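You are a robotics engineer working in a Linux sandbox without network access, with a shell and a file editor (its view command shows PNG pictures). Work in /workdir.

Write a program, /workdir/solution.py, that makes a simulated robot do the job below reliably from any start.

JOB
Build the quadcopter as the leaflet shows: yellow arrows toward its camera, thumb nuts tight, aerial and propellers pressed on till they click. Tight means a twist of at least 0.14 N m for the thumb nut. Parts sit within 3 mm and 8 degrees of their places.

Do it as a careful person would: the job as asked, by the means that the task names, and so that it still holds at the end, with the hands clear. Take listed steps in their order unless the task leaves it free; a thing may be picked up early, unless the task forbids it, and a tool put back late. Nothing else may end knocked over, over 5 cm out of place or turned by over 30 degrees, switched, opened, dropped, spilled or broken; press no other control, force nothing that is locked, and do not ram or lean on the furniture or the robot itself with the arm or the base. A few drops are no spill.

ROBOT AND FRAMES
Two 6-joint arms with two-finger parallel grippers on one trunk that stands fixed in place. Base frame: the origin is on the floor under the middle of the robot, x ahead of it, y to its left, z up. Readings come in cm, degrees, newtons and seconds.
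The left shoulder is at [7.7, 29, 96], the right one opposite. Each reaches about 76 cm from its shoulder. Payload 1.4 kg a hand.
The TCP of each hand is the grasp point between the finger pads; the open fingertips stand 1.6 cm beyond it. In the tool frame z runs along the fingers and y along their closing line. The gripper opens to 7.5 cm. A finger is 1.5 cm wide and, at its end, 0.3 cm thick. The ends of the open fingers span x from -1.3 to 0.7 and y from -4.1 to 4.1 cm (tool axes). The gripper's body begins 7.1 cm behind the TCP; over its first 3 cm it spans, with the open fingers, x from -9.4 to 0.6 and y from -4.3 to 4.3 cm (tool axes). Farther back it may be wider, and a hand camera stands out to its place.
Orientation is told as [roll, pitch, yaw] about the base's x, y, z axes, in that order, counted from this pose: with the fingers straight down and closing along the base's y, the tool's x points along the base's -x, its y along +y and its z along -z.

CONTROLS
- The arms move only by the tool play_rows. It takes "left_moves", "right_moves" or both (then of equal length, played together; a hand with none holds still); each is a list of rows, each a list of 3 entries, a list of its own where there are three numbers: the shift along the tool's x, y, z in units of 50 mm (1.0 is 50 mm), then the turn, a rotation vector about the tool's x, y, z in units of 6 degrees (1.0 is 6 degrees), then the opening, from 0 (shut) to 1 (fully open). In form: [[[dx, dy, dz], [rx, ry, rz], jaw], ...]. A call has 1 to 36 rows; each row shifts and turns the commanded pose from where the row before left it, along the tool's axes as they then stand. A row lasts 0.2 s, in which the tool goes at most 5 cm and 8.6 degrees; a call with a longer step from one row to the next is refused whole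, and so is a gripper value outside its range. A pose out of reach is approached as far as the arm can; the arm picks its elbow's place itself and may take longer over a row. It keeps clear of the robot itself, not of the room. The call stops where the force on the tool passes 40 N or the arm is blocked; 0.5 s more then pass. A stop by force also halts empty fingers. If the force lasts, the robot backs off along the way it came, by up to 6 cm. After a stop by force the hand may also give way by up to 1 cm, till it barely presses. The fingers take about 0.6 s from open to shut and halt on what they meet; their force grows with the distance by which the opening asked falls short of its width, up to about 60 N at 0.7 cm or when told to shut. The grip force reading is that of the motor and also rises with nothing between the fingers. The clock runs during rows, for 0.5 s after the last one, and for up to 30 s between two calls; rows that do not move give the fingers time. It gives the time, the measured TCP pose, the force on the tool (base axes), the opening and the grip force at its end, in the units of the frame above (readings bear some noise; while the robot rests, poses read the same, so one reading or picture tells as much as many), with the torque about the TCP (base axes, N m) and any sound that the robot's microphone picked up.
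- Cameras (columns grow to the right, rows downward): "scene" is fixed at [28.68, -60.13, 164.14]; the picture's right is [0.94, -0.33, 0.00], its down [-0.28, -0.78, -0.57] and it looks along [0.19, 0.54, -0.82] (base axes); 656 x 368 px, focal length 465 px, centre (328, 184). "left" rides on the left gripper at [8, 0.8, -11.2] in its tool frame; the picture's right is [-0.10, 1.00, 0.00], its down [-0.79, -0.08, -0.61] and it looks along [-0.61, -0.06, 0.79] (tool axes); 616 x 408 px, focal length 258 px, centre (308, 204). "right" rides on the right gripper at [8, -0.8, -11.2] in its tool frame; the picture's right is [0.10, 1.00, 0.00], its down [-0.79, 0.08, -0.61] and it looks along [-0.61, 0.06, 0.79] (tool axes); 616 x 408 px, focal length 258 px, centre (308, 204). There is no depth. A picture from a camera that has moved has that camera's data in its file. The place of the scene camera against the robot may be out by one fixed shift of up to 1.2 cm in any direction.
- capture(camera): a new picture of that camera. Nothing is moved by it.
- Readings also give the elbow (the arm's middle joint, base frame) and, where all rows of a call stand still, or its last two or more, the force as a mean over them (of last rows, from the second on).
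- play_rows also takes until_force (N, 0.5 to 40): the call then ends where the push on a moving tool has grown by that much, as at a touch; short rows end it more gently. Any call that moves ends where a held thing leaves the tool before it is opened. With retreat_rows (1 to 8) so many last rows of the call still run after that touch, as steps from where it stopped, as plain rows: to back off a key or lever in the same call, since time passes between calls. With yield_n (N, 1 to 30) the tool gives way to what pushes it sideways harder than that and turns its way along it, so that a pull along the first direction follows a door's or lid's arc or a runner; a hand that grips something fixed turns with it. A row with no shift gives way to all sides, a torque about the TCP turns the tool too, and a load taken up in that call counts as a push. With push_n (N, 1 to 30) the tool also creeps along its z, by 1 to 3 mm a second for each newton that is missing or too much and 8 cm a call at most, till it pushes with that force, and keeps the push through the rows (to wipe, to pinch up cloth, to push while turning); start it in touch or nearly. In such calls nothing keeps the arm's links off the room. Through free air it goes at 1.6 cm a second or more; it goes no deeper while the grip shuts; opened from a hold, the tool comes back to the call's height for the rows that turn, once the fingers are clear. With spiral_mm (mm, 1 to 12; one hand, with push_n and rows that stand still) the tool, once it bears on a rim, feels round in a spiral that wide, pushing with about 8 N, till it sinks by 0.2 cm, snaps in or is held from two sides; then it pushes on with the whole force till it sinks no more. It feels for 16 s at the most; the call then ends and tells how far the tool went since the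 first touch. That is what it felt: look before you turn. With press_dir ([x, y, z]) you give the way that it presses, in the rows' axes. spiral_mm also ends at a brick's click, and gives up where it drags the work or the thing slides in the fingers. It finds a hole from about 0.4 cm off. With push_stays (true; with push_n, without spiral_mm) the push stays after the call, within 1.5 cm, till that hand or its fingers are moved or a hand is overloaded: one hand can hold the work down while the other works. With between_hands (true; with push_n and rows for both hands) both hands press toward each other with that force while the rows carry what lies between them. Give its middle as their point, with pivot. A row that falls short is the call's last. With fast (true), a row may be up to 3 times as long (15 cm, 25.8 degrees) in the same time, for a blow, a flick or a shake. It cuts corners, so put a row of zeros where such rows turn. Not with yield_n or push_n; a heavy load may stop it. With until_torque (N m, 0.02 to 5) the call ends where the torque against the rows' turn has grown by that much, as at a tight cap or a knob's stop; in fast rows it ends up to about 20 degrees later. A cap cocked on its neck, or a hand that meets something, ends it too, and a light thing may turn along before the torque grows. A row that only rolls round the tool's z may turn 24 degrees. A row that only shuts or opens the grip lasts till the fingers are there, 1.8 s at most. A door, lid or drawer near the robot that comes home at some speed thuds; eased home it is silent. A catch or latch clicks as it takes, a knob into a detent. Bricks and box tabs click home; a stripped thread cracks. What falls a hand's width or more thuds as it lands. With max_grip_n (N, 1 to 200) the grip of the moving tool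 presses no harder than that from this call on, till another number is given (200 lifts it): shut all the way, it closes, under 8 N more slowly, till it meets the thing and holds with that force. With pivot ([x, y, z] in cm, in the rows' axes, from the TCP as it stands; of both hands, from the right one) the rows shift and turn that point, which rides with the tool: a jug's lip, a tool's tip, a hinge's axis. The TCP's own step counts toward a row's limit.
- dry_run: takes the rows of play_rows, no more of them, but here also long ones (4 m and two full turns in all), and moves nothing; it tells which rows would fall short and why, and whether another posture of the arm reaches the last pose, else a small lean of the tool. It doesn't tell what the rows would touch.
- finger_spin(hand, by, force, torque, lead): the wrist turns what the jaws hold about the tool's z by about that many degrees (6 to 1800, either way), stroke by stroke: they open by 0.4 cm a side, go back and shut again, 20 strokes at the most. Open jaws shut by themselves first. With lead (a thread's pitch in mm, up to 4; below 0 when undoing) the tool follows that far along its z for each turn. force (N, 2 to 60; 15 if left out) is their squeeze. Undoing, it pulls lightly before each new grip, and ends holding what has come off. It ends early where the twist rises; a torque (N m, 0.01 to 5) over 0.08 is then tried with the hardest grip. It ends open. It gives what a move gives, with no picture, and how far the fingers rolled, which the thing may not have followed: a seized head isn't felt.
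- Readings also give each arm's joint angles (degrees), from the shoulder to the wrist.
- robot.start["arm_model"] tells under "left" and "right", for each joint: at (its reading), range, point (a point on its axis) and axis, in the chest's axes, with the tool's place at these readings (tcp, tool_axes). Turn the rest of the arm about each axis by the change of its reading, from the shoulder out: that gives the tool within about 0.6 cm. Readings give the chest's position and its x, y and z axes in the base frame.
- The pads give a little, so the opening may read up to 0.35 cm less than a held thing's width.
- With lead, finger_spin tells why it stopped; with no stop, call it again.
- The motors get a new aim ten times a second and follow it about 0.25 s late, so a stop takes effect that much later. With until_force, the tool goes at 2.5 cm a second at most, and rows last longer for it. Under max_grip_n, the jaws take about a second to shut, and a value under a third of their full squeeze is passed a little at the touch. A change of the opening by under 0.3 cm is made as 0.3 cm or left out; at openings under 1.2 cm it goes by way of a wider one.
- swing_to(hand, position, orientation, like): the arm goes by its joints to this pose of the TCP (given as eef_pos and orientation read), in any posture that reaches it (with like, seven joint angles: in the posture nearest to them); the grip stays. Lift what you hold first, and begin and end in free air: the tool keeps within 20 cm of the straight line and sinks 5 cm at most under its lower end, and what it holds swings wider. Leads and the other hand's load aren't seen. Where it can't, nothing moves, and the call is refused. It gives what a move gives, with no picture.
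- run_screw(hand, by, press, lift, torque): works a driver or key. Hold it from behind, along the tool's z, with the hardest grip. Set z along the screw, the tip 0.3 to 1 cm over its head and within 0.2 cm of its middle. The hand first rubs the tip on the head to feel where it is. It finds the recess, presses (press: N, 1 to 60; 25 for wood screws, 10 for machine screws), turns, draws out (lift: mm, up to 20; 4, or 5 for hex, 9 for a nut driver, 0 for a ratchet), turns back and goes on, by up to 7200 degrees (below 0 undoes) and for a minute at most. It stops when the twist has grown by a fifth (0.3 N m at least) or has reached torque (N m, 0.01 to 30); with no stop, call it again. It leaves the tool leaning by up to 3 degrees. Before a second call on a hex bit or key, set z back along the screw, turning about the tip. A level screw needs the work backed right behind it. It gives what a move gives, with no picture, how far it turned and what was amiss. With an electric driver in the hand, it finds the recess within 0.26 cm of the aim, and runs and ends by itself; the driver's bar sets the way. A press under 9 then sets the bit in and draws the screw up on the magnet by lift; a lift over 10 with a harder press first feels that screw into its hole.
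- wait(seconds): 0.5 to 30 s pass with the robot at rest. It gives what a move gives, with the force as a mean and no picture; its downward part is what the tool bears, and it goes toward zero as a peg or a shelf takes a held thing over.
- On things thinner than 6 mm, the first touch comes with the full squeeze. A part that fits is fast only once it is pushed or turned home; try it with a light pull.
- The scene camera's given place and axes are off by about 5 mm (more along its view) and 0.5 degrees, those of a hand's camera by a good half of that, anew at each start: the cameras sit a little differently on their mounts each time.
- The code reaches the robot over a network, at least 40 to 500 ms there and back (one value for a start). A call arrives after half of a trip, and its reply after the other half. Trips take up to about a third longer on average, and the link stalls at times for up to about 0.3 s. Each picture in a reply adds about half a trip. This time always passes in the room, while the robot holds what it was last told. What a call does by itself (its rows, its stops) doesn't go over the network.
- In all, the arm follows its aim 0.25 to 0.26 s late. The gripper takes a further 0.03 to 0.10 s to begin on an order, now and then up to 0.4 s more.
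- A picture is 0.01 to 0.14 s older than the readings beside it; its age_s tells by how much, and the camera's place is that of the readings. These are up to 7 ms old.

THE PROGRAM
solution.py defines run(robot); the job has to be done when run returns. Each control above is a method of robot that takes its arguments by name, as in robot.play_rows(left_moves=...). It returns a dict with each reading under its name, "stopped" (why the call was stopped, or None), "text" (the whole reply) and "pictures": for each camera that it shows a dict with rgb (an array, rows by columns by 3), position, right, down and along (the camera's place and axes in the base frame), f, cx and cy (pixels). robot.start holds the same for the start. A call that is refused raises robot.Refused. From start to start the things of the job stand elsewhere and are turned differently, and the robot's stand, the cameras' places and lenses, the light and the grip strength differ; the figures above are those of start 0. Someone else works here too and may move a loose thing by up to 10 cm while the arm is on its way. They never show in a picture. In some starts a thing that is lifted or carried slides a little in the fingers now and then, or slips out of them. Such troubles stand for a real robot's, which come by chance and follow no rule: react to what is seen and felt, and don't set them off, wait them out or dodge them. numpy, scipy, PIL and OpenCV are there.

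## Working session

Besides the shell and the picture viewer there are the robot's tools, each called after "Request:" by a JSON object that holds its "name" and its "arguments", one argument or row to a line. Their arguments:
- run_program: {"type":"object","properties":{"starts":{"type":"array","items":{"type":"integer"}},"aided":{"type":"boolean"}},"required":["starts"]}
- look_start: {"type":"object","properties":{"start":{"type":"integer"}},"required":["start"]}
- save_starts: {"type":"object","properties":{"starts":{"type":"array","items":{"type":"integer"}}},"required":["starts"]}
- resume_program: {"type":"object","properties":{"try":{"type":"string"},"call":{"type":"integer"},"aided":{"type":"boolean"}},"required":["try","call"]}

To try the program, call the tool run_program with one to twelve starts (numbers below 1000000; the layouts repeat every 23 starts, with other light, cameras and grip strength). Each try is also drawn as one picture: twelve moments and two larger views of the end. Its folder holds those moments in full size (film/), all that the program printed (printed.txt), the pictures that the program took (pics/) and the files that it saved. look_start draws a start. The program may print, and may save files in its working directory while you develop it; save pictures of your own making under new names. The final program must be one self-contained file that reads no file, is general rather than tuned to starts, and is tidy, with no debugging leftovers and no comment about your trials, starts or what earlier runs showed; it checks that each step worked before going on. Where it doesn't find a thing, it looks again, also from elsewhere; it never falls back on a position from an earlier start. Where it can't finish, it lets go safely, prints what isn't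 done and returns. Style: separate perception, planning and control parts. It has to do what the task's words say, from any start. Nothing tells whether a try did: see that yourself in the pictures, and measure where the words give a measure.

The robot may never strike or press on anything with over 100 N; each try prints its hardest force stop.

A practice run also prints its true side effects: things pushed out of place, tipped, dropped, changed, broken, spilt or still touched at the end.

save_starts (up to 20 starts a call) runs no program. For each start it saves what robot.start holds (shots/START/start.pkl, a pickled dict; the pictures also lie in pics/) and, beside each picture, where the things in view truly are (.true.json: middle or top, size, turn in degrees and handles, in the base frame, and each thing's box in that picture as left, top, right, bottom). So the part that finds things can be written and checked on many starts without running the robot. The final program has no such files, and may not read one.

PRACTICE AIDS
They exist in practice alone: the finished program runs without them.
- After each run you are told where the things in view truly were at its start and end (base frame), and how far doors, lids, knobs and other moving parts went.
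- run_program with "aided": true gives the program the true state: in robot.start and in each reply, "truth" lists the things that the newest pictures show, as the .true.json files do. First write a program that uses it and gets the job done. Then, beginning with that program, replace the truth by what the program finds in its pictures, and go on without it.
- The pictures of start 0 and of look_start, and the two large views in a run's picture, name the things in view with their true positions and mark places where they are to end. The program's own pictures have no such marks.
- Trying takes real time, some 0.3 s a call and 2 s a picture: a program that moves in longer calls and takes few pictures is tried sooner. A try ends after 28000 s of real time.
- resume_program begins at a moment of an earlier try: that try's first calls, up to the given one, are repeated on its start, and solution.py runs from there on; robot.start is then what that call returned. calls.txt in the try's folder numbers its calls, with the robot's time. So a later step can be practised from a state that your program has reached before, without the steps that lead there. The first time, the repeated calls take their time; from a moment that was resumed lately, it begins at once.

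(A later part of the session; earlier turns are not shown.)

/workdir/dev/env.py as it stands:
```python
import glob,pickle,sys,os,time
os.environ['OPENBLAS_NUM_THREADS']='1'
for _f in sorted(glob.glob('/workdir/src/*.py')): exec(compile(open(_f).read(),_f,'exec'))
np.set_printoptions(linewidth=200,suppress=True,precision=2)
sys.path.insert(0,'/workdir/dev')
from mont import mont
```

```bash
cd /workdir; cat dev/tr.sh; cat dev/trace.py; cat dev/show.py; ls runs 2>/dev/null | tail -3; ls
```

```text
#!/bin/bash
# usage: tr.sh 018_23 from to : the whole trace
f=runs/${1%_*}_start${1#*_}/trace.txt
awk -v A=$2 -v B=$3 '{c=substr($2,2)+0} c>=A && c<=B' $f | sed -E 's/^ *[0-9.]+ //; s/motor arm/arm/g; s/thumb //g' | cut -c1-${W:-150}


# ---- development only
import time as _time, re, types
np.set_printoptions(linewidth=200, suppress=True, precision=2)
_B = [None]
def _t(): return "%6.1f #%d" % (getattr(_B[0].rig, "reply", {}).get("clock", 0), len(_B[0].rig.robot.log) - 1)
def _f(T): return '(%.1f,%.1f,%.1f) L%.0f b%.0f' % (*T[:3, 3], np.degrees(np.arctan2(-T[2, 0], -T[2, 2])), np.degrees(heading(np.cross(T[:3, 1], Z))))
def _e(a, b): return np.array2string(twist_between(a, b) * [10, 10, 10, 57.3, 57.3, 57.3], precision=1)
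LOG = []
def say(*a): LOG.append(re.sub(r'(?<=\S) +', ' ', _t() + ' ' + ' '.join(map(str, a))))
def _wrap(cls, name, after=None, before=None):
    inner = getattr(cls, name)
    def call(self, *a, **k):
        state = before(self, *a, **k) if before else None
        r = inner(self, *a, **k)
        if after: after(self, r, state, *a, **k)
        return r
    setattr(cls, name, call)
_wrap(Handler, "take", lambda s, r, st, h, m: say("  taken", r, "w %.2f/%.2f" % (h.stance.width, m.width), _e(inverse(m.grip), h.held.pose) if h.held else ""),
      lambda s, h, m: say("MOVE", m.taking.part.kind.name, m.side, _f(m.taking.pose @ m.grip), "->", _f(m.leaving.pose @ m.grip), m.leaving.slot.name if m.leaving.slot else "spot", "cost %.1f" % m.cost))
_wrap(Rig, "press", lambda s, r, st, h, P, f, *a, **k: say("      press", len(P), "%.0f" % np.max(f), "part", _e(P[-1], h.part_pose if h.held else h.tool), "F", h.force, (r or "")[:60]))
_wrap(Scene, "refit", lambda s, r, st, p, v, sp: (sp != 0.3 or r < 0.25) and say("    refit", p.kind.name, "%.2f" % r, _e(st, p.pose)), lambda s, p, v, sp: p.pose)
_wrap(Scene, "find_in_hand", lambda s, r, st, p, v: r and say("  IN HAND", _e(st, p.pose), "%.2f" % agreement(p, v, s.bodies)), lambda s, p, v: p.pose)
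_wrap(Scene, "measure", lambda s, r, st, b, v, *re: say("    measure", np.array(r), *[_e(a, p.pose) for a, p in zip(st, b)], "fix", *[_e(np.eye(4), x.stance.fix) for x in v[:2]]), lambda s, b, v, *re: [p.pose for p in b])
_wrap(Rig, "glide", lambda s, r, st, h, t, *a, **k: say("      glide", st, "miss", _e(t, h.tool), "F", h.force, (r or "")[:60]), lambda s, h, t, *a, **k: _e(h.tool, t))
def _told(s, reply, moving):
    s.reply = reply
    for l in reply["text"].splitlines():
        if l.split(":")[0].replace("left", "").replace("right", "").strip() not in ("clock", "_eef_pos", "_orientation", "_ft_force", "_moment", "_width", "_gripper_force", "_joint angles", "_elbow", "_mean force", "chest position", "chest axes", "joints allow a turn about the tool's z of", "truth") and "stops so far" not in l: say("  !!", l[:200])
_wrap(Rig, "_take", None, _told)
_wrap(Handler, "travel", lambda s, r, st, h, g, *a: say("    travel" if r else "  !! travel", h.side, r, _e(g, h.tool), "other", _f(s.rig.other(h).tool)) if s.scene else None)
_wrap(Handler, "adapted", lambda s, r, st, h, l, g: r is not l and say("  ADAPTED", _e(inverse(g), h.held.pose), r and (r.slot.name if r.slot else "spot"), r and _f(r.pose @ inverse(h.held.pose))))
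_wrap(Handler, "set_aside", None, lambda s, h: say("  SET ASIDE"))
_wrap(Handler, "lose", None, lambda s, p: say("  LOST", p.kind.name, p.middle))
_wrap(Fitter, "engage", lambda s, r, st, h, l: say("  engaged", r))
_wrap(Fitter, "holds_fast", lambda s, r, st, h: say("  fast", r))
_wrap(Fitter, "lower", lambda s, r, st, h, l: say("  lowered", r, _e(l.pose, h.part_pose)))
def _stroked(s, r, st, h, route, *a, **k):
    if "until_torque" in k: say("     stroke %.2f w %.2f" % (h.twist, h.stance.width), st, _e(route[-1], h.tool), (r or "")[:20])
_wrap(Rig, "trace", _stroked, lambda s, h, route, *a, **k: "start %.2f" % h.twist)
_wrap(Hand, "take", lambda s, r, st, reply: setattr(s, "force", np.array(reply[s.side + "_ft_force"])))
_wrap(Fitter, "gauge", lambda s, r, st, h, slot: say("  GAUGE %.2f" % r))
_wrap(Rig, "ratchet", lambda s, r, st, h, t, *a: say("     ratchet %.2f w %.2f" % (h.twist, h.stance.width), _e(t[-1], h.tool), "F", h.force, (r or "")[:40]))
_wrap(Planner, "stroke", lambda s, r, st, slot: say("  TURN", r[0], _f(r[1][0]), _f(r[1][-1]), "room", s.scene.chains[SIDES.index(r[0])].room(r[1][[0, -1]])))
_wrap(Scene, "relocate", lambda s, r, st, v: (norm(st[0] - s.mat.pose) + norm(st[1] - s.built[0].pose) > 1e-3) and say("  RELOCATED", _e(st[0], s.mat.pose), _e(st[1], s.built[0].pose)), lambda s, v: (s.mat.pose, s.built[0].pose))
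_wrap(Fitter, "tighten", lambda s, r, st, slot: say("TIGHT", slot.name, slot.fast, _e(slot.goal, slot.part.pose) if slot.part else ""))
_wrap(Fitter, "confirm", lambda s, r, st, slots, v: [say("  IN PLACE" if x.part else "NOT IN PLACE", x.name, _e(x.goal, p.pose), "%.2f" % a) for x, (p, a) in zip(slots, st)], lambda s, slots, v: [(x.part, agreement(x.part, v, s.scene.bodies)) for x in slots])
_wrap(Builder, "inspect", lambda s, r, st, step: say("INSPECTED", s.checked, r))
_wrap(Builder, "adopt", lambda s, r, st, step: [say("ADOPTED", x.name) for x, p in zip(step, st) if x.part is not p], lambda s, step: [x.part for x in step])
_wrap(Rig, "regain", None, lambda s, h: say("  !! REGAIN", h.side, _e(h.command, h.stance.read)))
_wrap(Handler, "search", None, lambda s, *a: say("  SEARCH", *a))
_wrap(Planner, "next_move", lambda s, r, st, steps: r is None and say("NO MOVE"))
_wrap(Fitter, "leave", lambda s, r, st, h, l: l.slot.part and say("FITTED", l.slot.name, l.slot.fast))
_loose = lambda s, *a: list(s.loose)
def _searched(s, r, st, v, *a): say("  SEARCHED", *a, "gone", [p.kind.name for p in st if p not in s.loose], "found", [(p.kind.name, p.middle, round(p.pose[2, 2], 2), round(agreement(p, views_of(p, v, s.bodies, 6), s.bodies), 2)) for p in s.loose if p not in st], "missing", [(k.name, s.missing(k)) for k in LOOSE_KINDS if s.missing(k)])
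_wrap(Scene, "search", _searched, _loose); _wrap(Scene, "search_near", _searched, _loose)
def truth(b, name):
    out = []
    for n, kw, d in b.rig.robot.log[-3:]:
        out += [t for t in d.get("truth", []) if name in t["name"] and t["centre"][2] > 78.5 and t not in out]
    return out
def start_number(robot):
    key = np.r_[robot.start["left_eef_pos"], robot.start["right_eef_pos"], robot.start["pictures"]["scene"]["position"]]
    return int(np.argmin(norm(np.array(START_KEYS) - key, axis=1)))
def traced(robot, body):
    robot = robot if isinstance(robot, Recorder) else Recorder(robot)
    b = _B[0] = Builder(robot)
    try:
        body(b)
    except Exception:
        LOG.append(traceback.format_exc()); print(LOG[-1][-200:])
    finally:
        robot.dump(); pickle.dump(POINTS, open("points.pkl", "wb")); pickle.dump(SNAPS, open("snaps.pkl", "wb")); open("trace.txt", "w").write("\n".join(LOG) + "\n")
SNAPS = {}
_SHAPES = {id(k.shape): k.name for k in LOOSE_KINDS + [BASE]} | {id(MAT_SHAPE): "mat"} | {id(s): k for k, (s, _) in enumerate(HOLDERS)}
def _mark(s, r, st, *hands):
    for k, v in enumerate(r): v.call = len(s.robot.log) - len(r) + k
_wrap(Rig, "look", _mark)
def _snap(s, r, st, *a):
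    for v in s.views:
        if hasattr(v, "call"):
            SNAPS[v.call] = dict(side=v.side, mat=v.mat_colour, stances={k: (x.tool, x.lens, x.width) for k, x in v.stances.items()}, free=[s.bodies.index(b) for b in s.unknowns.beliefs if b in s.bodies],
                                 bodies=[(_SHAPES[id(b.shape)], b.pose, b.carrier) for b in s.bodies])
_wrap(Fit, "run", _snap)
POINTS = {}
def checkpoint(b):
    sc, log = b.scene, b.rig.robot.log
    pack = lambda B: [(x.kind.name, x.pose, x.carrier) for x in B]
    POINTS[len(log) - 1] = dict(start=log[0][2], reply={k: v for k, v in b.rig.reply.items() if k != "pictures"}, mat=sc.mat.pose, holders=[x.pose for x in sc.holders],
        built=pack(sc.built), loose=pack(sc.loose), carried=pack(sc.carried), colours=sc.mat_colours,
        hands=[(h.chain.calibration.copy(), h.command, h.sag.copy(), h.opening, h.stance.fix, h.grip) for h in b.rig.hands],
        held=[h.held_width for h in b.rig.hands], fast=[(s.fast, s.tightenings) for step in b.steps for s in step], checked=b.checked,
        slots=[sc.built.index(s.part) if s.part else None for step in b.steps for s in step])
def restore(b, P):
    kinds = {k.name: k for k in LOOSE_KINDS + [BASE]}
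    unpack = lambda B: [Body(kinds[n].shape, p, c, kinds[n]) for n, p, c in B]
    sc = b.scene = Scene.__new__(Scene)
    sc.mat, sc.holders = Body(MAT_SHAPE, P["mat"]), [Body(s, p) for (s, _), p in zip(HOLDERS, P["holders"])]
    sc.built, sc.loose, sc.carried, sc.mat_colours = unpack(P["built"]), unpack(P["loose"]), unpack(P["carried"]), P["colours"]
    sc.bare, sc.chains = grid(np.arange(-16, 17.0), np.arange(-41, 42.0), [0]).reshape(-1, 3), [h.chain for h in b.rig.hands]
    b.rig.reply = P["reply"]
    for h, v in zip(b.rig.hands, P["hands"]):
        h.chain.calibration, h.command, h.sag, h.opening, h.stance.fix, h.grip = v
        h.take(P["reply"]); h.held = next((x for x in sc.carried if x.carrier == h.side), None)
    b.planner, b.steps = Planner(sc), leaflet_steps(sc.built[0])
    for s, k in zip([s for step in b.steps for s in step], P["slots"]): s.part = None if k is None else sc.built[k]
    for s, k in zip([s for step in b.steps for s in step], P.get("fast", [])): s.fast, s.tightenings = k
    for h, w in zip(b.rig.hands, P.get("held", [])): h.held_width = w
    b.checked = P.get("checked", sum(all(s.part for s in step) for step in b.steps))
def resumed(robot, body):
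    import base64
    P = pickle.loads(base64.b64decode(POINT))
    robot = Recorder(robot); robot.start = P["start"]; robot.log[0] = ("start", {}, P["start"])
    traced(robot, lambda b: (restore(b, P), body(b)))
class _Late(Exception): pass
LIMIT = [2200]
def _late(s, *a, **k):
    if getattr(s, "reply", {}).get("clock", 0) > LIMIT[0]: raise _Late()
_wrap(Rig, "play", None, _late)
_wrap(Builder, "guarded", lambda s, r, st, a: checkpoint(s))
def whole(b):
    if b.steps or b.begin():
        say("BEGUN", [(k.name, b.scene.missing(k)) for k in LOOSE_KINDS if b.scene.missing(k)]); checkpoint(b)
        b.build()
    say("END", b.undone()); print("undone:", b.undone())
def until(b, slots):
    for _ in range(5):
        b.guarded(b.empty_hands)
        if slots[0].part: return
        b.guarded(lambda: b.carry_out(b.planner.next_move([slots])))
# show.py folder call[:kind|:all][:half size px] ...   overlays from snaps.pkl -> /tmp/m.png
exec(open('/workdir/dev/env.py').read());exec(open('/workdir/dev/data.py').read())
import types
def snap_view(r,S,c):
    s=S[c];st={k:types.SimpleNamespace(tool=t,lens=l,width=w,side=k) for k,(t,l,w) in s['stances'].items()}
    v=View(r.load(c)['pictures'][s['side']],s['side'],st);v.mat_colour=s['mat']
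    B=[Body(MAT_SHAPE if n=='mat' else HOLDERS[n][0] if isinstance(n,int) else KINDS[n].shape,p,cr,KINDS.get(n)) for n,p,cr in s['bodies']]
    return v,B,[B[i] for i in s['free']]
if __name__=='__main__':
    folder=glob.glob(f'/workdir/runs/{sys.argv[1].split("_")[0]}_start{sys.argv[1].split("_")[1]}')[0];r=Replay(folder);S=pickle.load(open(folder+'/snaps.pkl','rb'));ims=[]
    for a in sys.argv[2:]:
        c,*o=a.split(':');c=int(c)
        if c not in S:
            d=r.load(c)['pictures'];im=cv2.resize(next(iter(d.values()))['rgb'][...,::-1],(500,331))
        else:
            v,B,F=snap_view(r,S,c);st=Stage(v,B);show=[b for b in B if b.kind and norm(apply(b.seen_at(v),b.shape.middle)-apply(F[0].seen_at(v),F[0].shape.middle))<14]
            box=None
            if len(o)>0 and o[0]:
                p=np.array([float(x) for x in o[0].split(',')]);box=(*v.project(apply(F[0].seen_at(v),p[:3]))[0],p[3]*v.focal/v.project(apply(F[0].seen_at(v),p[:3]))[1])
            im=overlay(v,B,F[:1]+[b for b in show if b is not F[0]],500,pad=1.3,box=box,draw='raw' not in o)
        cv2.putText(im,str(c),(3,14),0,.5,(0,255,255),1);ims.append(im)
    mont(ims,min(3,len(ims)))
022_start68
022_start69
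022_start70
build.sh
dev
hist
pics
runs
shots
solution.py
src
start0
```

```bash
cd /workdir; W=1500 python3 dev/sum.py 022 59 60 64 67
```

```text
59  aer~@36Lx aer~@47x aer~@60 arm+ arm~@108x arm~@119Lx arm~@139 arm+ arm+ arm@209A arm@235A arm@260hh+ brd~@325h brd+ sp@385hWVVhWAMLN brd~@497L nut~@526Lx nut~@537x nut~@540x nut~@542hL brd@573EEAMMNNNN brd~@705 arm@722EEAM arm+ arm@872x arm~@874Lx arm@885WEAM arm+ arm~@968x arm@970Lx arm~@981 arm@997N arm@1031N arm+ arm@1090x arm@1102+NNN arm@1136NM arm@1174WWAM arm@1253EEAM arm@1375
60  sp~@72 aer~@90 arm+ arm~@139 arm+ arm+ arm~@212x arm~@222Lx arm~@239 arm+ brd+ sp+ sp+ sp+ sp+ deck@446x deck@455Lx deck@473x deck~@482x deck~@484 deck+ nut@533h+T nut+T nut+T nut@751x nut~@763hFFL NM NM NM NM NM END1794
64  brd~@36 wp~@53Lx arm@64x arm+ arm~@98 arm+ arm+ arm~@168 arm+ brd@215x brd@225h+ sp+ sp+ sp+ sp+ deck~@377 deck+ nut+T nut+T nut+T nut+T aer~@672Lx aer@719h+ gp~@747 gp@765x gp~@777 gp@798x gp+ wp~@852 wp+ gp~@904hh gp+ wp@956x wp@967Lx wp~@986Lx wp@997Lx wp+ END1866
67  deck~@36 gp~@53 deck~@71 deck~@87 deck~@105 arm~@122 arm+ arm~@166x arm~@177 arm+ arm+ arm~@249 arm+ brd+ sp+ sp+ sp+ sp+ deck+ nut+T nut+T nut@626+tT nut@705h+T aer~@757 aer+ gp~@801 gp+ wp+ gp@885x gp~@897Lx gp+ wp~@955h wp@976x wp@988Lx wp@1009x wp@1021Lx wp@1041
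```

```bash
cd /workdir; W=170 dev/tr.sh 022_59 372 470 | grep -v "glide\|measure" | head -70
```

```text
#372 press 9 2 part [-0.2 2.2 -2.4 0. 0.3 0.1] F [-7.4 8.6 1.6] 
#374 lowered True [ 0.5 0.1 -0.5 -0. -0.4 0. ]
#379 IN PLACE power board [ 0.7 -0.1 -0.4 -0.1 -0.1 -0.1] 0.29
#379 FITTED power board False
#380 travel left True [-1. -0.1 0.6 -0. 0.1 -0.1] other (48.2,-2.5,86.6) L8 b67
#383 travel left True [ 1.7 1.8 1.5 0.2 -0.1 0.4] other (57.8,-14.1,87.1) L45 b89
#385 IN PLACE power board [ 0.3 0. -0.3 -0.2 0.3 -0.1] 0.35
#385 INSPECTED 1 True
#385 MOVE spacer right (42.1,-0.9,77.2) L29 b25 -> (57.3,-10.2,80.1) L30 b-15 rear left spacer cost 1.2
#386 travel right True [ 1.1 1. 3.5 0.3 -0.1 0.2] other (44.1,40.0,95.9) L15 b-0
#387 refit spacer 0.35 [ 1.2 -0. -0.3 1.3 -3.2 6.4]
#397 taken True w 1.18/1.27 [-1.1 0.1 -1.2 -0.4 0.6 0.2]
#398 travel right True [-2. 0.8 1. 0.2 0.3 0.4] other (59.0,6.6,81.7) L26 b-15
#407 press 5 3 part [-1.2 -0.1 -9.8 0.2 0.7 -0.2] F [1. 1.7 0.9] 
#407 engaged True
#408 press 9 2 part [-1.6 1. -1. 0. 0.3 0. ] F [1.8 0.7 4.3] 
#410 IN HAND [-2.4 0. 4.2 0.2 0. -0.8] 0.19
#410 lowered False [ 5.5 -1.2 -3.3 0.1 1. 0.8]
#412 ADAPTED [-3.1 -0. 5.2 0.5 0.8 -1.1] rear left spacer (56.7,-9.9,80.2) L31 b-23
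#413 !! REGAIN right [ -9.7 -4.8 -19.1 -1.5 3.1 0.4]
#415 !! REGAIN right [-12.7 -7.3 -24.3 -2.3 4.1 0.2]
#416 !! travel right False [-17.5 -8.9 -31.2 -3. 5.3 0.5] other (58.3,4.1,81.8) L24 b-2
#417 !! REGAIN right [-12.6 -6.3 -21. -1.9 4. 0.2]
#419 !! REGAIN right [-12.5 -6.8 -22.4 -1.9 4.3 0.4]
#420 !! travel right False [-17.2 -11. -30.1 -2.8 5.5 0.2] other (44.1,40.0,95.7) L15 b0
#421 !! REGAIN right [-11.4 -5.6 -19.6 -1.9 3.8 0.2]
#423 travel right True [-0.9 -1.6 -3.5 -0.4 0.5 0. ] other (58.3,7.7,82.9) L31 b-9
#426 IN HAND [ 5.5 -0.7 -7.7 1.8 16.9 0.5] 0.30
#426 ADAPTED [ 5.4 -0.9 -7.7 1.7 16.8 0.9] rear left spacer (57.1,-10.0,79.6) L48 b-21
#426 ADAPTED [ 5.4 -0.9 -7.7 1.7 16.8 0.9] rear left spacer (57.1,-10.0,79.6) L48 b-21
#427 travel right True [-0.6 -1.5 -3.8 0.1 0.7 -0. ] other (60.2,8.9,83.4) L29 b-13
#435 press 5 3 part [-5.1 -0.6 -8.1 -0.3 1.3 0.2] F [-0.5 -0.3 1.7] 
#436 press 3 0 part [-0.9 -1.1 -2.5 -0.1 0.4 0. ] F [ 0.4 -0.6 -0.7] 
#442 press 5 3 part [-5.6 -2.7 -9.8 -0.2 1.3 0. ] F [-5.4 -3.1 2.4] 
#443 press 3 0 part [-2.2 0.7 -1. 0.2 -0.2 0.1] F [-3.4 -2. -0.3] 
#446 press 5 3 part [-3.9 -1.5 -8.6 -0.6 1.4 0.4] F [-0.7 -1.6 1.9] 
#446 engaged True
#447 press 10 2 part [ 1.4 -0.7 22.6 -1.7 -1.4 -0.4] F [-7.6 -3.4 9.1] 
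#450 press 21 2 part [ 0.2 0.8 1.5 -0.1 -0.3 0.2] F [1.2 2.9 0.8] 
#451 press 10 3 part [ 0.8 1.9 21.8 -1.1 -1.2 -0. ] F [-11. -3.7 11.3] 
#454 press 21 3 part [ 1.4 0.3 3. -0.3 -0.7 -0. ] F [2.9 2.3 2.7] 
#455 press 10 4 part [ 2. 0.4 22.9 -0.9 -1.4 -0.2] F [-4.9 1.2 12.5] 
#458 press 21 4 part [ 0.2 0.9 1.6 -0.2 -0.1 0.3] F [ 0.5 -0.2 3.4] 
#459 press 10 5 part [ 1. 1.9 22.5 -1.4 -1.3 0. ] F [-3.8 1.2 12.1] 
#462 press 21 5 part [ 0.6 1.8 1.8 -0.3 -0.4 -0.1] F [0.7 1. 4.6] 
#462 lowered False [ 0.6 1.8 25. -0.3 -0.4 -0.1]
#464 SET ASIDE
#465 travel right True [-1.5 0.7 0.6 -0. -0.1 -0. ] other (44.0,39.7,95.8) L15 b-0
#466 ADAPTED [ 3.6 -0.8 -3.4 0.9 0.4 -0.3] spot (44.5,-11.8,76.8) L49 b-12
#467 travel right True [1.1 0.1 1.9 0.4 0.1 0.1] other (44.0,39.7,95.8) L15 b-0
```

```bash
cd /workdir; W=170 dev/tr.sh 022_60 748 790 | head -60
```

```text
#748 !! stopped in row 3 (left hand): the torque grew by the amount asked; the commanded pose is now the measured one
#748 stroke -0.04 w 1.96 start -0.01 [-5.3 0.3 -0.8 0.6 1. 33.4] stopped in row 3 (le
#750 glide [ 0. 0. 30. -0. 0. 0.] miss [ 7.1 -3. -0.2 -0.6 -1.3 0.6] F [-1.6 0.3 -1.3] 
#751 measure [0.39] [-0.1 -0.2 -0.8 -0.1 -0.1 -0. ] fix [ 0.7 -0.9 -1.1 -0.3 0.1 -0.6]
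#751 GAUGE 0.00
#751 TIGHT front right nut True [-0.1 -0.2 -0.8 -0.1 -0.1 -0. ]
#751 INSPECTED 4 True
#751 MOVE nut right (44.0,3.6,77.3) L-7 b-22 -> (51.5,-1.9,82.1) L65 b60 front left nut cost 8.2
#752 travel right True [ 2.4 -0.6 3.1 -0.2 -0.5 0.5] other (43.7,40.0,95.6) L15 b1
#753 refit nut 0.14 [ 2.2 -1.3 0.5 -0.3 1.1 -2.5]
#754 glide [ 0.1 -0.5 -16.5 -0. 1.6 -3. ] miss [-0.8 0.4 -1.8 -0.1 0.3 0.1] F [-9.8 -7.2 0.3] 
#756 glide [-0. -0.2 -0.4 0.1 -0.6 1.2] miss [ 2.2 -2.3 2.2 0. -0.2 -0.2] F [-8.8 -5.2 0. ] 
#757 glide [ -3.2 4.8 -15.2 -0. 0.2 0.2] miss [ 2.6 -0.9 7.1 0.2 -0.5 -0.2] F [1.5 0.2 3.4] 
#758 glide [-2.6 0.9 -8.1 -0.2 0.5 0.2] miss [ 2.5 -0.4 7.6 0.5 -0.5 -0.3] F [ 2. -0.1 6. ] 
#759 glide [-2.5 0.4 -7.6 -0.5 0.5 0.3] miss [ 2.4 -0.2 7. 0.1 -0.3 -0.3] F [-5.3 -5.2 8.5] 
#760 glide [-2.4 0.2 -7. -0.1 0.3 0.3] miss [ 2.2 -0.7 7.1 0. -0.2 -0.1] F [-7.4 -5.4 6.1] 
#762 glide [ 0. 0. 30. -0. -0. -0.] miss [ 0.9 1.6 -5.7 -0.1 0.2 0.2] F [ 0.2 -0.4 -0.3] 
#763 refit nut 0.17 [ 0.1 1.2 -0.2 -0. 0.9 -0.6]
#763 taken False w 3.80/2.10 
#763 MOVE nut right (42.2,3.5,76.3) L66 b17 -> (39.8,-15.7,77.0) L-40 b143 spot cost 11.3
#764 travel right True [ 4.1 -0.7 0.4 0.1 0.1 0.3] other (43.7,40.1,95.6) L15 b1
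#765 refit nut 0.13 [ 0.2 0.1 -1. 0.6 -0.2 1.2]
#766 glide [ -3.7 -0.1 -15.5 0.5 -0.3 0.9] miss [-5.2 -4.1 -2.8 -0.1 0.2 0.3] F [ 1.4 0.9 -1.6] 
#768 glide [ 5.2 4.5 -0.1 1. -2.2 -1. ] miss [-0.9 -1.7 0.1 -0.1 -0.1 0.1] F [-0.1 -0.5 0.7] 
#769 glide [ 13.3 5.7 -13.1 0.1 0.1 -0.1] miss [-1.5 0.3 1.5 0.2 -0.3 0. ] F [-0.6 -0.3 1.5] 
#770 glide [ 1.5 -0.3 -2.5 -0.2 0.3 -0. ] miss [ 2.1 0.4 2.7 0.7 -0.5 -0.2] F [-0.5 -0.2 1.4] 
#771 glide [-2.1 -0.4 -2.7 -0.7 0.5 0.2] miss [ 1.1 1.6 2.5 0.4 -0.5 0.1] F [ 0.2 -0.5 1.2] 
#772 glide [-1.1 -1.6 -2.5 -0.4 0.5 -0.1] miss [ 1.8 0.3 2.7 0.2 -0.4 -0.2] F [ 0. -1.5 -1.2] 
#774 glide [ 0. 0. 30. -0. 0. 0.] miss [-3.1 -2.6 -5.9 -0.9 1. 0.4] F [ 0.1 1. -1.3] 
#775 taken True w 1.98/2.10 [ 2.1 -0.5 -1.2 0.4 0.2 -0.2]
#776 travel right True [ 3.2 0.4 1.5 0.4 -0.2 0.2] other (43.7,40.1,95.6) L15 b1
#777 IN HAND [ -2.6 0.1 -6.6 -0.2 -71.1 -0.1] 0.31
#777 ADAPTED [ -2. 0.5 -6.8 -0.6 -71. -0.2] None None
#778 !! stopped in row 9 (right hand): the force on the tool passed its limit at 56 N (the readings are from after the stop); the commanded pose is now the measured one
#778 !! REGAIN right [0. 0. 0. 0. 0. 0.]
#779 glide [ -6.5 2.4 -44.6 -43.1 -56.5 -0. ] miss [-17.4 22.6 82.5 11.1 17.4 2.9] F [ 2.6 2.1 -2.9] stopped in row 9 (right hand): the force on the tool passed 
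#780 !! stopped in row 3 (right hand): the force on the tool passed its limit at 42 N (the readings are from after the stop); the commanded pose is now the measured one
#780 !! REGAIN right [0. 0. 0. 0. 0. 0.]
#781 glide [ 17.4 -22.6 -87. -11.1 -17.4 -2.9] miss [-9.4 33.3 88.6 3. 25.6 1.5] F [ 1.1 1.8 -3.7] stopped in row 3 (right hand): the force on the tool passed 
#784 !! heard: thud
#784 glide [ 0. 0. 30. -0. -0. 0.] miss [-0.4 -2.5 2.9 2.2 0.2 0.4] F [-0.5 0.5 -3.1] 
#785 refit nut 0.00 [ 0. 0. 0. 0. -0. -0.]
#785 LOST nut [ 40.64 -16.34 75.61]
#785 SEARCH [ 40.64 -16.34 75.61]
#786 travel left True [ 0.6 -1.4 0.9 -0.2 -0.1 0.8] other (44.8,-20.7,84.9) L4 b28
#789 travel left True [-1.7 0.9 2.6 -0.7 0.1 0.4] other (34.5,-14.5,84.4) L42 b-12
```

```bash
cd /workdir; W=170 dev/tr.sh 022_67 950 1012 | head -75
```

```text
#950 press 12 23 part [ 1. -0.6 0.3 -0.2 -0. 0. ] F [-0.1 -0.1 0.1] 
#951 press 12 28 part [ 1.3 -0.3 0.4 0. -0.4 -0.1] F [-1.2 -0.1 -0.4] 
#952 !! heard: snap
#952 press 12 32 part [ 1. -0.5 -1. 0. -0. -0.1] F [ 0.7 -0.1 0.1] 
#955 glide [ 0. 0. 30. 0. 0. 0.] miss [ 0.1 -0.8 1.4 0.2 -0.1 0. ] F [ 1.1 0.7 -4. ] 
#955 FITTED front left green propeller True
#955 MOVE white propeller right (58.2,-22.2,77.1) L-9 b-92 -> (46.7,-36.4,77.0) L-10 b25 spot cost 17.5
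#956 travel right True [-0.2 3.8 -3.2 0.4 0.1 0.7] other (44.0,39.7,95.8) L15 b-0
#957 refit white propeller 0.50 [-1.3 -0.7 -0.5 0.6 -1.4 0.9]
#958 glide [ -1.7 -4.7 -11.1 0.2 -1.5 0.2] miss [ 2.1 -0.3 1.8 -0.1 -0.1 0.3] F [ 3.9 0.2 -0.7] 
#960 glide [-1.7 -1.8 -4.7 3.8 0.4 -0.5] miss [ 0.2 1.4 -0. -0.2 -0. 0.1] F [10.1 0. -1.5] 
#961 glide [ 0.2 1.9 -13. 0.2 0. -0.1] miss [-0.9 -0.4 1.5 -0.2 -0.1 0.1] F [-11. -0.4 0.8] 
#962 glide [ 0.9 0.4 -2.5 0.2 0.1 -0.1] miss [ 1.3 -1.8 1.3 0.1 0.1 -0.3] F [-12.1 1.5 1.4] 
#963 glide [-1.3 1.8 -1.3 -0.1 -0.1 0.3] miss [ 0.9 1. 4.6 0.1 -0.4 -0. ] F [-10.1 0.4 1.7] 
#964 glide [-0.9 -1. -4.6 -0.1 0.4 0. ] miss [-0.3 -0.3 0.3 0.1 -0. -0. ] F [-4.5 0.8 1.5] 
#966 glide [ 0. 0. 30. 0. 0. 0.] miss [-0.8 -0.8 -2.7 -0.1 0.1 0. ] F [ 1.3 0.5 -1.2] 
#967 IN HAND [ 1.9 0. -1.4 -0.1 53.8 1.2] 0.41
#967 taken True w 2.09/2.00 [ 3.8 -0.7 -1.8 -1. 55.2 -1.5]
#967 ADAPTED [ 3.8 -0.7 -1.8 -1. 55.2 -1.5] spot (46.3,-37.2,76.8) L45 b30
#968 travel right True [11.4 1.4 7.6 0.6 -2.2 1.4] other (44.0,39.7,95.8) L15 b-0
#970 glide [-11.7 -1.3 -32.6 -2.9 6.6 -1.7] miss [ 1.1 -0.3 0.1 -0.5 -0.4 -0.1] F [-2.3 3.2 0.4] 
#971 glide [-1.1 0.3 -4.6 0.5 0.4 0.1] miss [ 1.4 -0.8 2.1 0.2 -0.3 0. ] F [-3.5 3.3 3.1] 
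#972 glide [-1.4 0.8 -2.1 -0.2 0.3 -0. ] miss [ 2.1 -0.7 1.4 0.1 -0.2 -0.4] F [-1.1 1.4 4. ] 
#975 glide [ 0. 0. 30. 0. 0. 0.] miss [-10.8 2.2 -7. 0.1 2.1 -0. ] F [-1.1 -0.2 -1.3] 
#976 refit white propeller 0.31 [ 0.2 2.1 1.3 1. -0.5 -4. ]
#976 MOVE white propeller right (46.0,-35.2,77.1) L-39 b117 -> (50.4,0.4,82.4) L50 b45 front right white propeller cost 7.8
#977 travel right True [ 1.9 0.7 -0.4 1. -0.1 0.4] other (44.0,39.7,95.9) L15 b-0
#978 refit white propeller 0.37 [ 0.4 0.2 -0.1 -4.2 -0.9 0.3]
#979 glide [ -2.1 1. -15.7 -5.2 -0.9 -0.1] miss [-0.4 -0.1 -0.8 -0.2 0.2 0.1] F [-1.1 -0.8 1.5] 
#981 glide [-3.1 5.2 -2.4 -0.2 -1.6 0.1] miss [-0.5 0.4 -0.4 -0.1 0.3 0. ] F [-1.4 -1. 1.5] 
#982 glide [ 5.2 -9. -12.6 0.1 -0.3 -0. ] miss [-1.5 7.3 9.8 -0.5 1. 1.2] F [-8.6 2.4 12.2] 
#983 glide [ 4.3 -12.6 -10.8 0.5 -1. -1.2] miss [-1.8 11.7 8.9 0.2 1.6 2.2] F [-13.4 6.3 22.2] 
#984 glide [ 1.8 -11.7 -8.9 -0.2 -1.6 -2.2] miss [-1. 11.7 7.9 0.6 2.1 2.4] F [-14.7 5.9 20.9] 
#985 glide [ 1. -11.7 -7.9 -0.6 -2.1 -2.4] miss [-0.8 11.7 7.7 0.7 2.2 2.4] F [-12.8 6.3 21.5] 
#987 glide [ 0. 0. 30. 0. 0. 0.] miss [ 1.9 -4.9 -4.4 0.5 -0.7 -0.7] F [ 1.3 0.7 -3.8] 
#988 refit white propeller 0.36 [ 0.1 -1.3 -0.4 -0.1 -0.4 -0. ]
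#988 taken False w 3.34/1.57 
#988 MOVE white propeller right (46.0,-35.4,76.9) L-40 b118 -> (50.1,0.6,82.3) L55 b30 front right white propeller cost 9.2
#989 travel right True [ 1.4 1.5 -3.8 0.5 0.6 0.7] other (44.0,39.7,95.9) L15 b-0
#990 refit white propeller 0.35 [ 0.1 -0.9 -0.4 -1.3 0.6 -0.1]
#991 glide [ -1. -1.8 -11. -1.7 0. -0.8] miss [-1.2 -0.6 -1.5 0.1 -0.1 0.1] F [-1. -0.5 1.9] 
#993 glide [-1. 6.3 -1. 0.8 1.4 -0.4] miss [ 0. -1.1 -0.5 -0.4 0. -0.1] F [-0.8 -1. 0.6] 
#994 glide [ 3.9 -6.8 -12.5 0.4 -0. 0.1] miss [ 0.4 2.1 2.4 -0.3 0.3 0. ] F [-2.4 1.3 3.2] 
#995 glide [ 2.3 -7.4 -3.4 0.3 -0.3 -0. ] miss [-0.3 6.6 1.6 0.7 0.6 0.8] F [-1.2 4.9 6.2] 
#996 glide [ 0.3 -6.6 -1.6 -0.7 -0.6 -0.8] miss [0.7 6.1 1.4 0.7 0.3 1. ] F [-4.6 5.3 8. ] 
#997 glide [-0.7 -6.1 -1.4 -0.7 -0.3 -1. ] miss [0.8 6.1 1.4 0.6 0.2 1.1] F [-5.3 4.4 8.1] 
#999 glide [ 0. 0. 30. 0. 0. 0.] miss [ 0.5 -3.9 -2.5 -0.2 -0.7 -0.6] F [ 4.1 1. -1.9] 
#999 LOST white propeller [ 46.87 -36.88 75.57]
#999 SEARCH [ 46.87 -36.88 75.57]
#1001 travel left True [ 1. 1.7 -0.9 0.2 0.2 0.2] other (43.8,-34.4,84.5) L17 b-99
#1004 travel left True [0.8 3.9 0.2 0.3 0.1 0.3] other (51.2,-48.1,80.4) L25 b25
#1007 travel left True [ 1.2 0.9 -3.1 0.1 0.4 -0.1] other (57.5,-33.2,84.2) L4 b86
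#1009 SEARCHED [ 46.87 -36.88 76. ] gone [] found [('white propeller', array([ 46.99, -36.57, 75.87]), np.float64(-0.05), 0.22)] missing []
#1009 taken False w 7.49/1.57 
#1009 MOVE white propeller right (46.3,-35.3,77.1) L-38 b118 -> (50.1,0.6,82.1) L55 b30 front right white propeller cost 8.8
#1010 travel right True [ 2.1 -1.1 -2.6 0.7 0.2 0.4] other (44.0,40.1,95.8) L15 b-0
#1011 refit white propeller 0.36 [-1.3 -1.8 -0.4 -1.7 -0.4 0.4]
#1012 glide [ -3.7 -0.2 -12.6 -2.4 -0.6 0. ] miss [-0.9 1.3 0.9 0.5 0.1 0. ] F [-0.3 -1.6 1. ] 
```

```bash
cd /workdir; python3 /tmp/tf.py 022 | cut -c1-220
```

```text
59 36 aerial r (65.1,-1.9,77.0) L53 b-8 lost 0.06 
59 47 aerial r (64.7,-2.0,77.7) L48 b-16 miss/grip 0.13 6.60/3.80 [-4.6 -1.1 3.7 0.2 -0. 0. ]
59 108 arm l (55.5,29.2,77.4) L21 b-52 miss/grip 0.53 3.27/1.56 [ 1.1 -0.4 0.4 0.1 -0.1 0.1]
59 119 arm l (55.7,29.0,77.2) L21 b-52 miss/grip 0.52 7.47/1.56 [-0.9 -0.1 -0.9 0.1 0.1 0. ]
59 526 nut r (52.7,-3.9,80.5) L28 b73 lost 0.08 
59 537 nut r (52.0,-4.8,80.6) L-11 b-89 unlike 0.29  [-1.3 -3.7 0.6 1.7 3.5 27.5]
59 540 nut r (51.8,-5.0,80.8) L9 b-10 unlike 0.23  [ 1.9 2.5 0.8 1.3 1.2 -12.2]
59 872 arm r (63.1,-13.4,79.6) L40 b-11 unlike 0.18  [-12.6 4.7 2.8 -4.7 8.8 -3.5]
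59 874 arm r (45.1,1.4,78.0) L36 b-36 lost 0.03 
59 968 arm r (45.5,-11.2,78.2) L7 b45 unlike 0.13  [ 2.7 -5.8 -0.7 -1.9 -1.5 3.3]
59 970 arm l (45.8,4.3,78.6) L17 b-49 lost 0.03 
59 1090 arm r (54.0,-22.0,77.0) L-1 b-94 miss/grip 0.35 3.23/1.56 [ 0.4 -1.6 -0.8 -0.1 -0.2 -0.3]
60 212 arm l (61.5,28.9,77.2) L26 b-5 miss/grip 0.33 3.29/1.56 [-0.5 -0.8 -0.3 0.1 0.2 -0.4]
60 222 arm l (61.6,28.9,77.3) L26 b-5 miss/grip 0.35 7.50/1.56 [-0.9 0.6 -2.2 0.2 -0.1 0.2]
60 446 deck r (68.0,-33.1,77.9) L50 b-52 miss/grip 0.14 6.69/5.00 [ 0.4 -0.5 -1.2 -0.1 0.1 0.1]
60 455 deck r (67.7,-33.4,78.2) L50 b-52 miss/grip 0.12 7.47/5.00 [ 0.6 0.6 0.6 -0. -0.2 0.1]
60 473 deck r (66.6,-33.1,79.4) L55 b-52 miss/grip 0.11 4.28/1.52 [-0.7 0.7 -0.6 -0.1 -0.2 -0.1]
60 482 deck r (66.1,-33.2,79.9) L44 b5 unlike 0.24  [ 6.7 -8.9 -3.5 4.6 -0.7 -1.8]
60 751 nut r (44.0,3.6,77.3) L-7 b-22 miss/grip 0.14 3.80/2.10 [ 2.2 -0.7 7.1 0. -0.2 -0.1]
61 736 aerial l (40.3,-10.2,79.0) L66 b-38 miss/grip 0.22 3.40/0.60 [-0.3 -0.8 1.3 -0.1 -0.1 -0.1]
61 773 aerial l (40.0,10.7,77.3) L-19 b88 miss/grip 0.37 5.49/3.80 [ 2.4 1.7 6.3 0.7 -0.4 0.8]
61 858 propel l (41.7,26.4,77.1) L-35 b85 miss/grip 0.41 3.28/1.57 [ 1.9 0.4 3.3 -0.7 -0.5 0.3]
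61 928 propel r (43.9,9.2,76.8) L45 b67 second 0.41 
61 962 propel r (53.4,-19.2,77.1) L-39 b103 miss/grip 0.35 2.58/1.57 [ 1.1 6.5 6.7 0.7 -0.8 0.5]
61 1026 propel r (50.6,-7.0,77.2) L-25 b-60 unlike 0.27  [15.1 1.5 -0. 2.9 -4. 0.5]
61 1028 propel r (52.0,-6.8,77.3) L-25 b-60 miss/grip 0.34 7.50/1.57 [ 1. -0.4 -0.6 0.2 -0.3 -0.1]
61 1087 propel r (50.0,-20.9,76.9) L-42 b-102 miss/grip 0.36 3.35/1.57 [ 2.6 -9.5 6.7 -0.9 1. -1.5]
62 163 board r (68.5,-6.7,77.2) L50 b47 second 0.31 
62 335 deck r (74.7,-19.5,76.9) L54 b-5 miss/grip 0.12 6.70/5.00 [-2.7 2.6 2.3 -0.5 1.2 0.5]
62 367 deck r (73.7,-21.5,77.0) L53 b26 miss/grip 0.19 7.50/3.00 [ 0.2 -0.7 0.2 0. 0.1 0.1]
63 36 board r (62.1,-3.4,77.1) L45 b56 lost 0.00 
64 53 propel r (41.7,-11.7,76.8) L55 b12 lost 0.06 
64 64 arm l (54.3,34.9,77.3) L46 b-90 second 0.40 
64 215 board l (47.8,25.4,77.3) L30 b-104 miss/grip 0.50 6.04/3.22 [-0. 0.9 1. 0.1 -0.3 0.2]
64 672 aerial r (59.9,-27.8,86.1) L-62 b116 lost 0.00 
64 765 propel l (40.3,11.3,77.0) L-33 b33 miss/grip 0.53 3.24/1.57 [ 2.5 0.9 2.2 -0.1 -0.2 0.2]
64 798 propel l (45.1,27.8,77.2) L-34 b75 miss/grip 0.55 3.28/1.57 [ 0.7 0.3 1. 0.1 -0.4 0.1]
64 956 propel r (66.4,-43.9,77.5) L53 b-65 miss/grip 0.12 2.61/1.57 [-1. 0.1 -0.8 -0.1 0.2 0.2]
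64 967 propel r (65.5,-44.7,77.8) L47 b-62 miss/grip 0.18 7.49/1.57 [ 0.9 -0.3 0.7 0.1 -0.2 -0. ]
64 986 propel r (49.9,-43.8,79.5) L-10 b-71 lost 0.00 
64 997 propel r (35.7,-38.0,78.9) L36 b-8 lost 0.00 
65 136 board l (63.4,-2.1,77.7) L43 b-34 miss/grip 0.29 4.88/3.22 [-0.6 -0.9 -1.2 0.1 0.3 -0. ]
65 145 board l (64.2,-1.0,77.4) L45 b-29 miss/grip 0.28 7.51/3.22 [ 0.4 0.2 -0.3 0. 0.1 -0.1]
65 279 board l (40.1,27.0,77.3) L14 b-1 unlike 0.12  [ -0.8 3.3 17.4 -162.9 23.2 11.8]
66 272 spacer l (41.5,1.2,77.1) L30 b60 lost 0.00 
67 166 arm l (61.7,10.6,77.7) L-33 b100 miss/grip 0.55 3.31/1.56 [-1.8 0.4 -3.4 -0.1 0.2 0. ]
67 885 propel r (42.8,-17.3,76.9) L-37 b140 miss/grip 0.44 3.27/1.57 [ 2. 2.9 4.2 0.2 -1.3 0.4]
67 897 propel r (43.2,-17.9,76.8) L-23 b139 miss/grip 0.48 7.49/1.57 [-2.4 2.8 1.6 0.3 0.5 0.2]
67 976 propel r (46.0,-35.2,77.1) L-39 b117 miss/grip 0.37 3.34/1.57 [-0.8 11.7 7.7 0.7 2.2 2.4]
67 988 propel r (46.0,-35.4,76.9) L-40 b118 miss/grip 0.35 7.49/1.57 [0.8 6.1 1.4 0.6 0.2 1.1]
67 1009 propel r (46.3,-35.3,77.1) L-38 b118 miss/grip 0.36 3.31/1.57 [-0.3 6.5 0.2 1. 1.5 1.4]
67 1021 propel r (46.2,-35.6,76.8) L-39 b118 miss/grip 0.36 7.49/1.57 [-1.7 5.4 0.9 0.4 1.4 1. ]
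68 93 aerial l (40.2,6.6,77.4) L-25 b-124 unlike 0.47  [ 8.5 -11.7 -1.5 -3.3 -0.7 -12.1]
68 868 propel r (36.7,-32.4,77.0) L42 b-1 miss/grip 0.16 3.28/1.57 [-1.9 1. -2.3 0.1 0.4 0.3]
68 880 propel r (36.1,-32.3,76.8) L54 b-2 miss/grip 0.14 7.50/1.57 [-0.3 -0. -0.8 0.1 0.1 0. ]
69 113 deck r (43.0,-8.4,77.4) L-5 b54 unlike 0.37  [ 1.7 -4.3 -2.3 -2.1 3.7 -14.5]
69 406 spacer l (42.6,17.1,77.2) L19 b-101 lost 0.00 
69 810 propel r (46.2,-18.9,77.0) L43 b96 miss/grip 0.52 3.24/1.57 [-0.4 0.8 0.2 -0. 0.1 0. ]
69 954 propel r (57.9,-24.1,77.5) L13 b-34 unlike 0.51  [ 1.3 1.8 -2.2 0.9 7. 3.9]
70 87 arm l (54.2,34.3,77.3) L46 b-90 miss/grip 0.39 7.42/1.56 [ 1.6 -1.3 2.9 -0.5 -0.4 -0.2]
70 474 deck r (72.1,-36.7,78.7) L47 b-19 miss/grip 0.21 3.20/1.52 [-0.1 -0.3 0.2 0.1 -0.1 -0.1]
70 483 deck r (73.4,-38.3,79.0) L51 b3 unlike 0.14  [ 4.8 -7.8 -2.5 -0.9 1.8 -9.3]
70 485 deck r (74.0,-38.9,78.7) L52 b3 miss/grip 0.16 4.36/1.52 [-0.1 0.6 0. -0.2 -0.1 -0. ]
70 515 deck r (75.3,-38.5,78.3) L56 b-9 miss/grip 0.20 7.50/1.52 [-5.1 0.2 -1. 0. 0.3 0.2]
```

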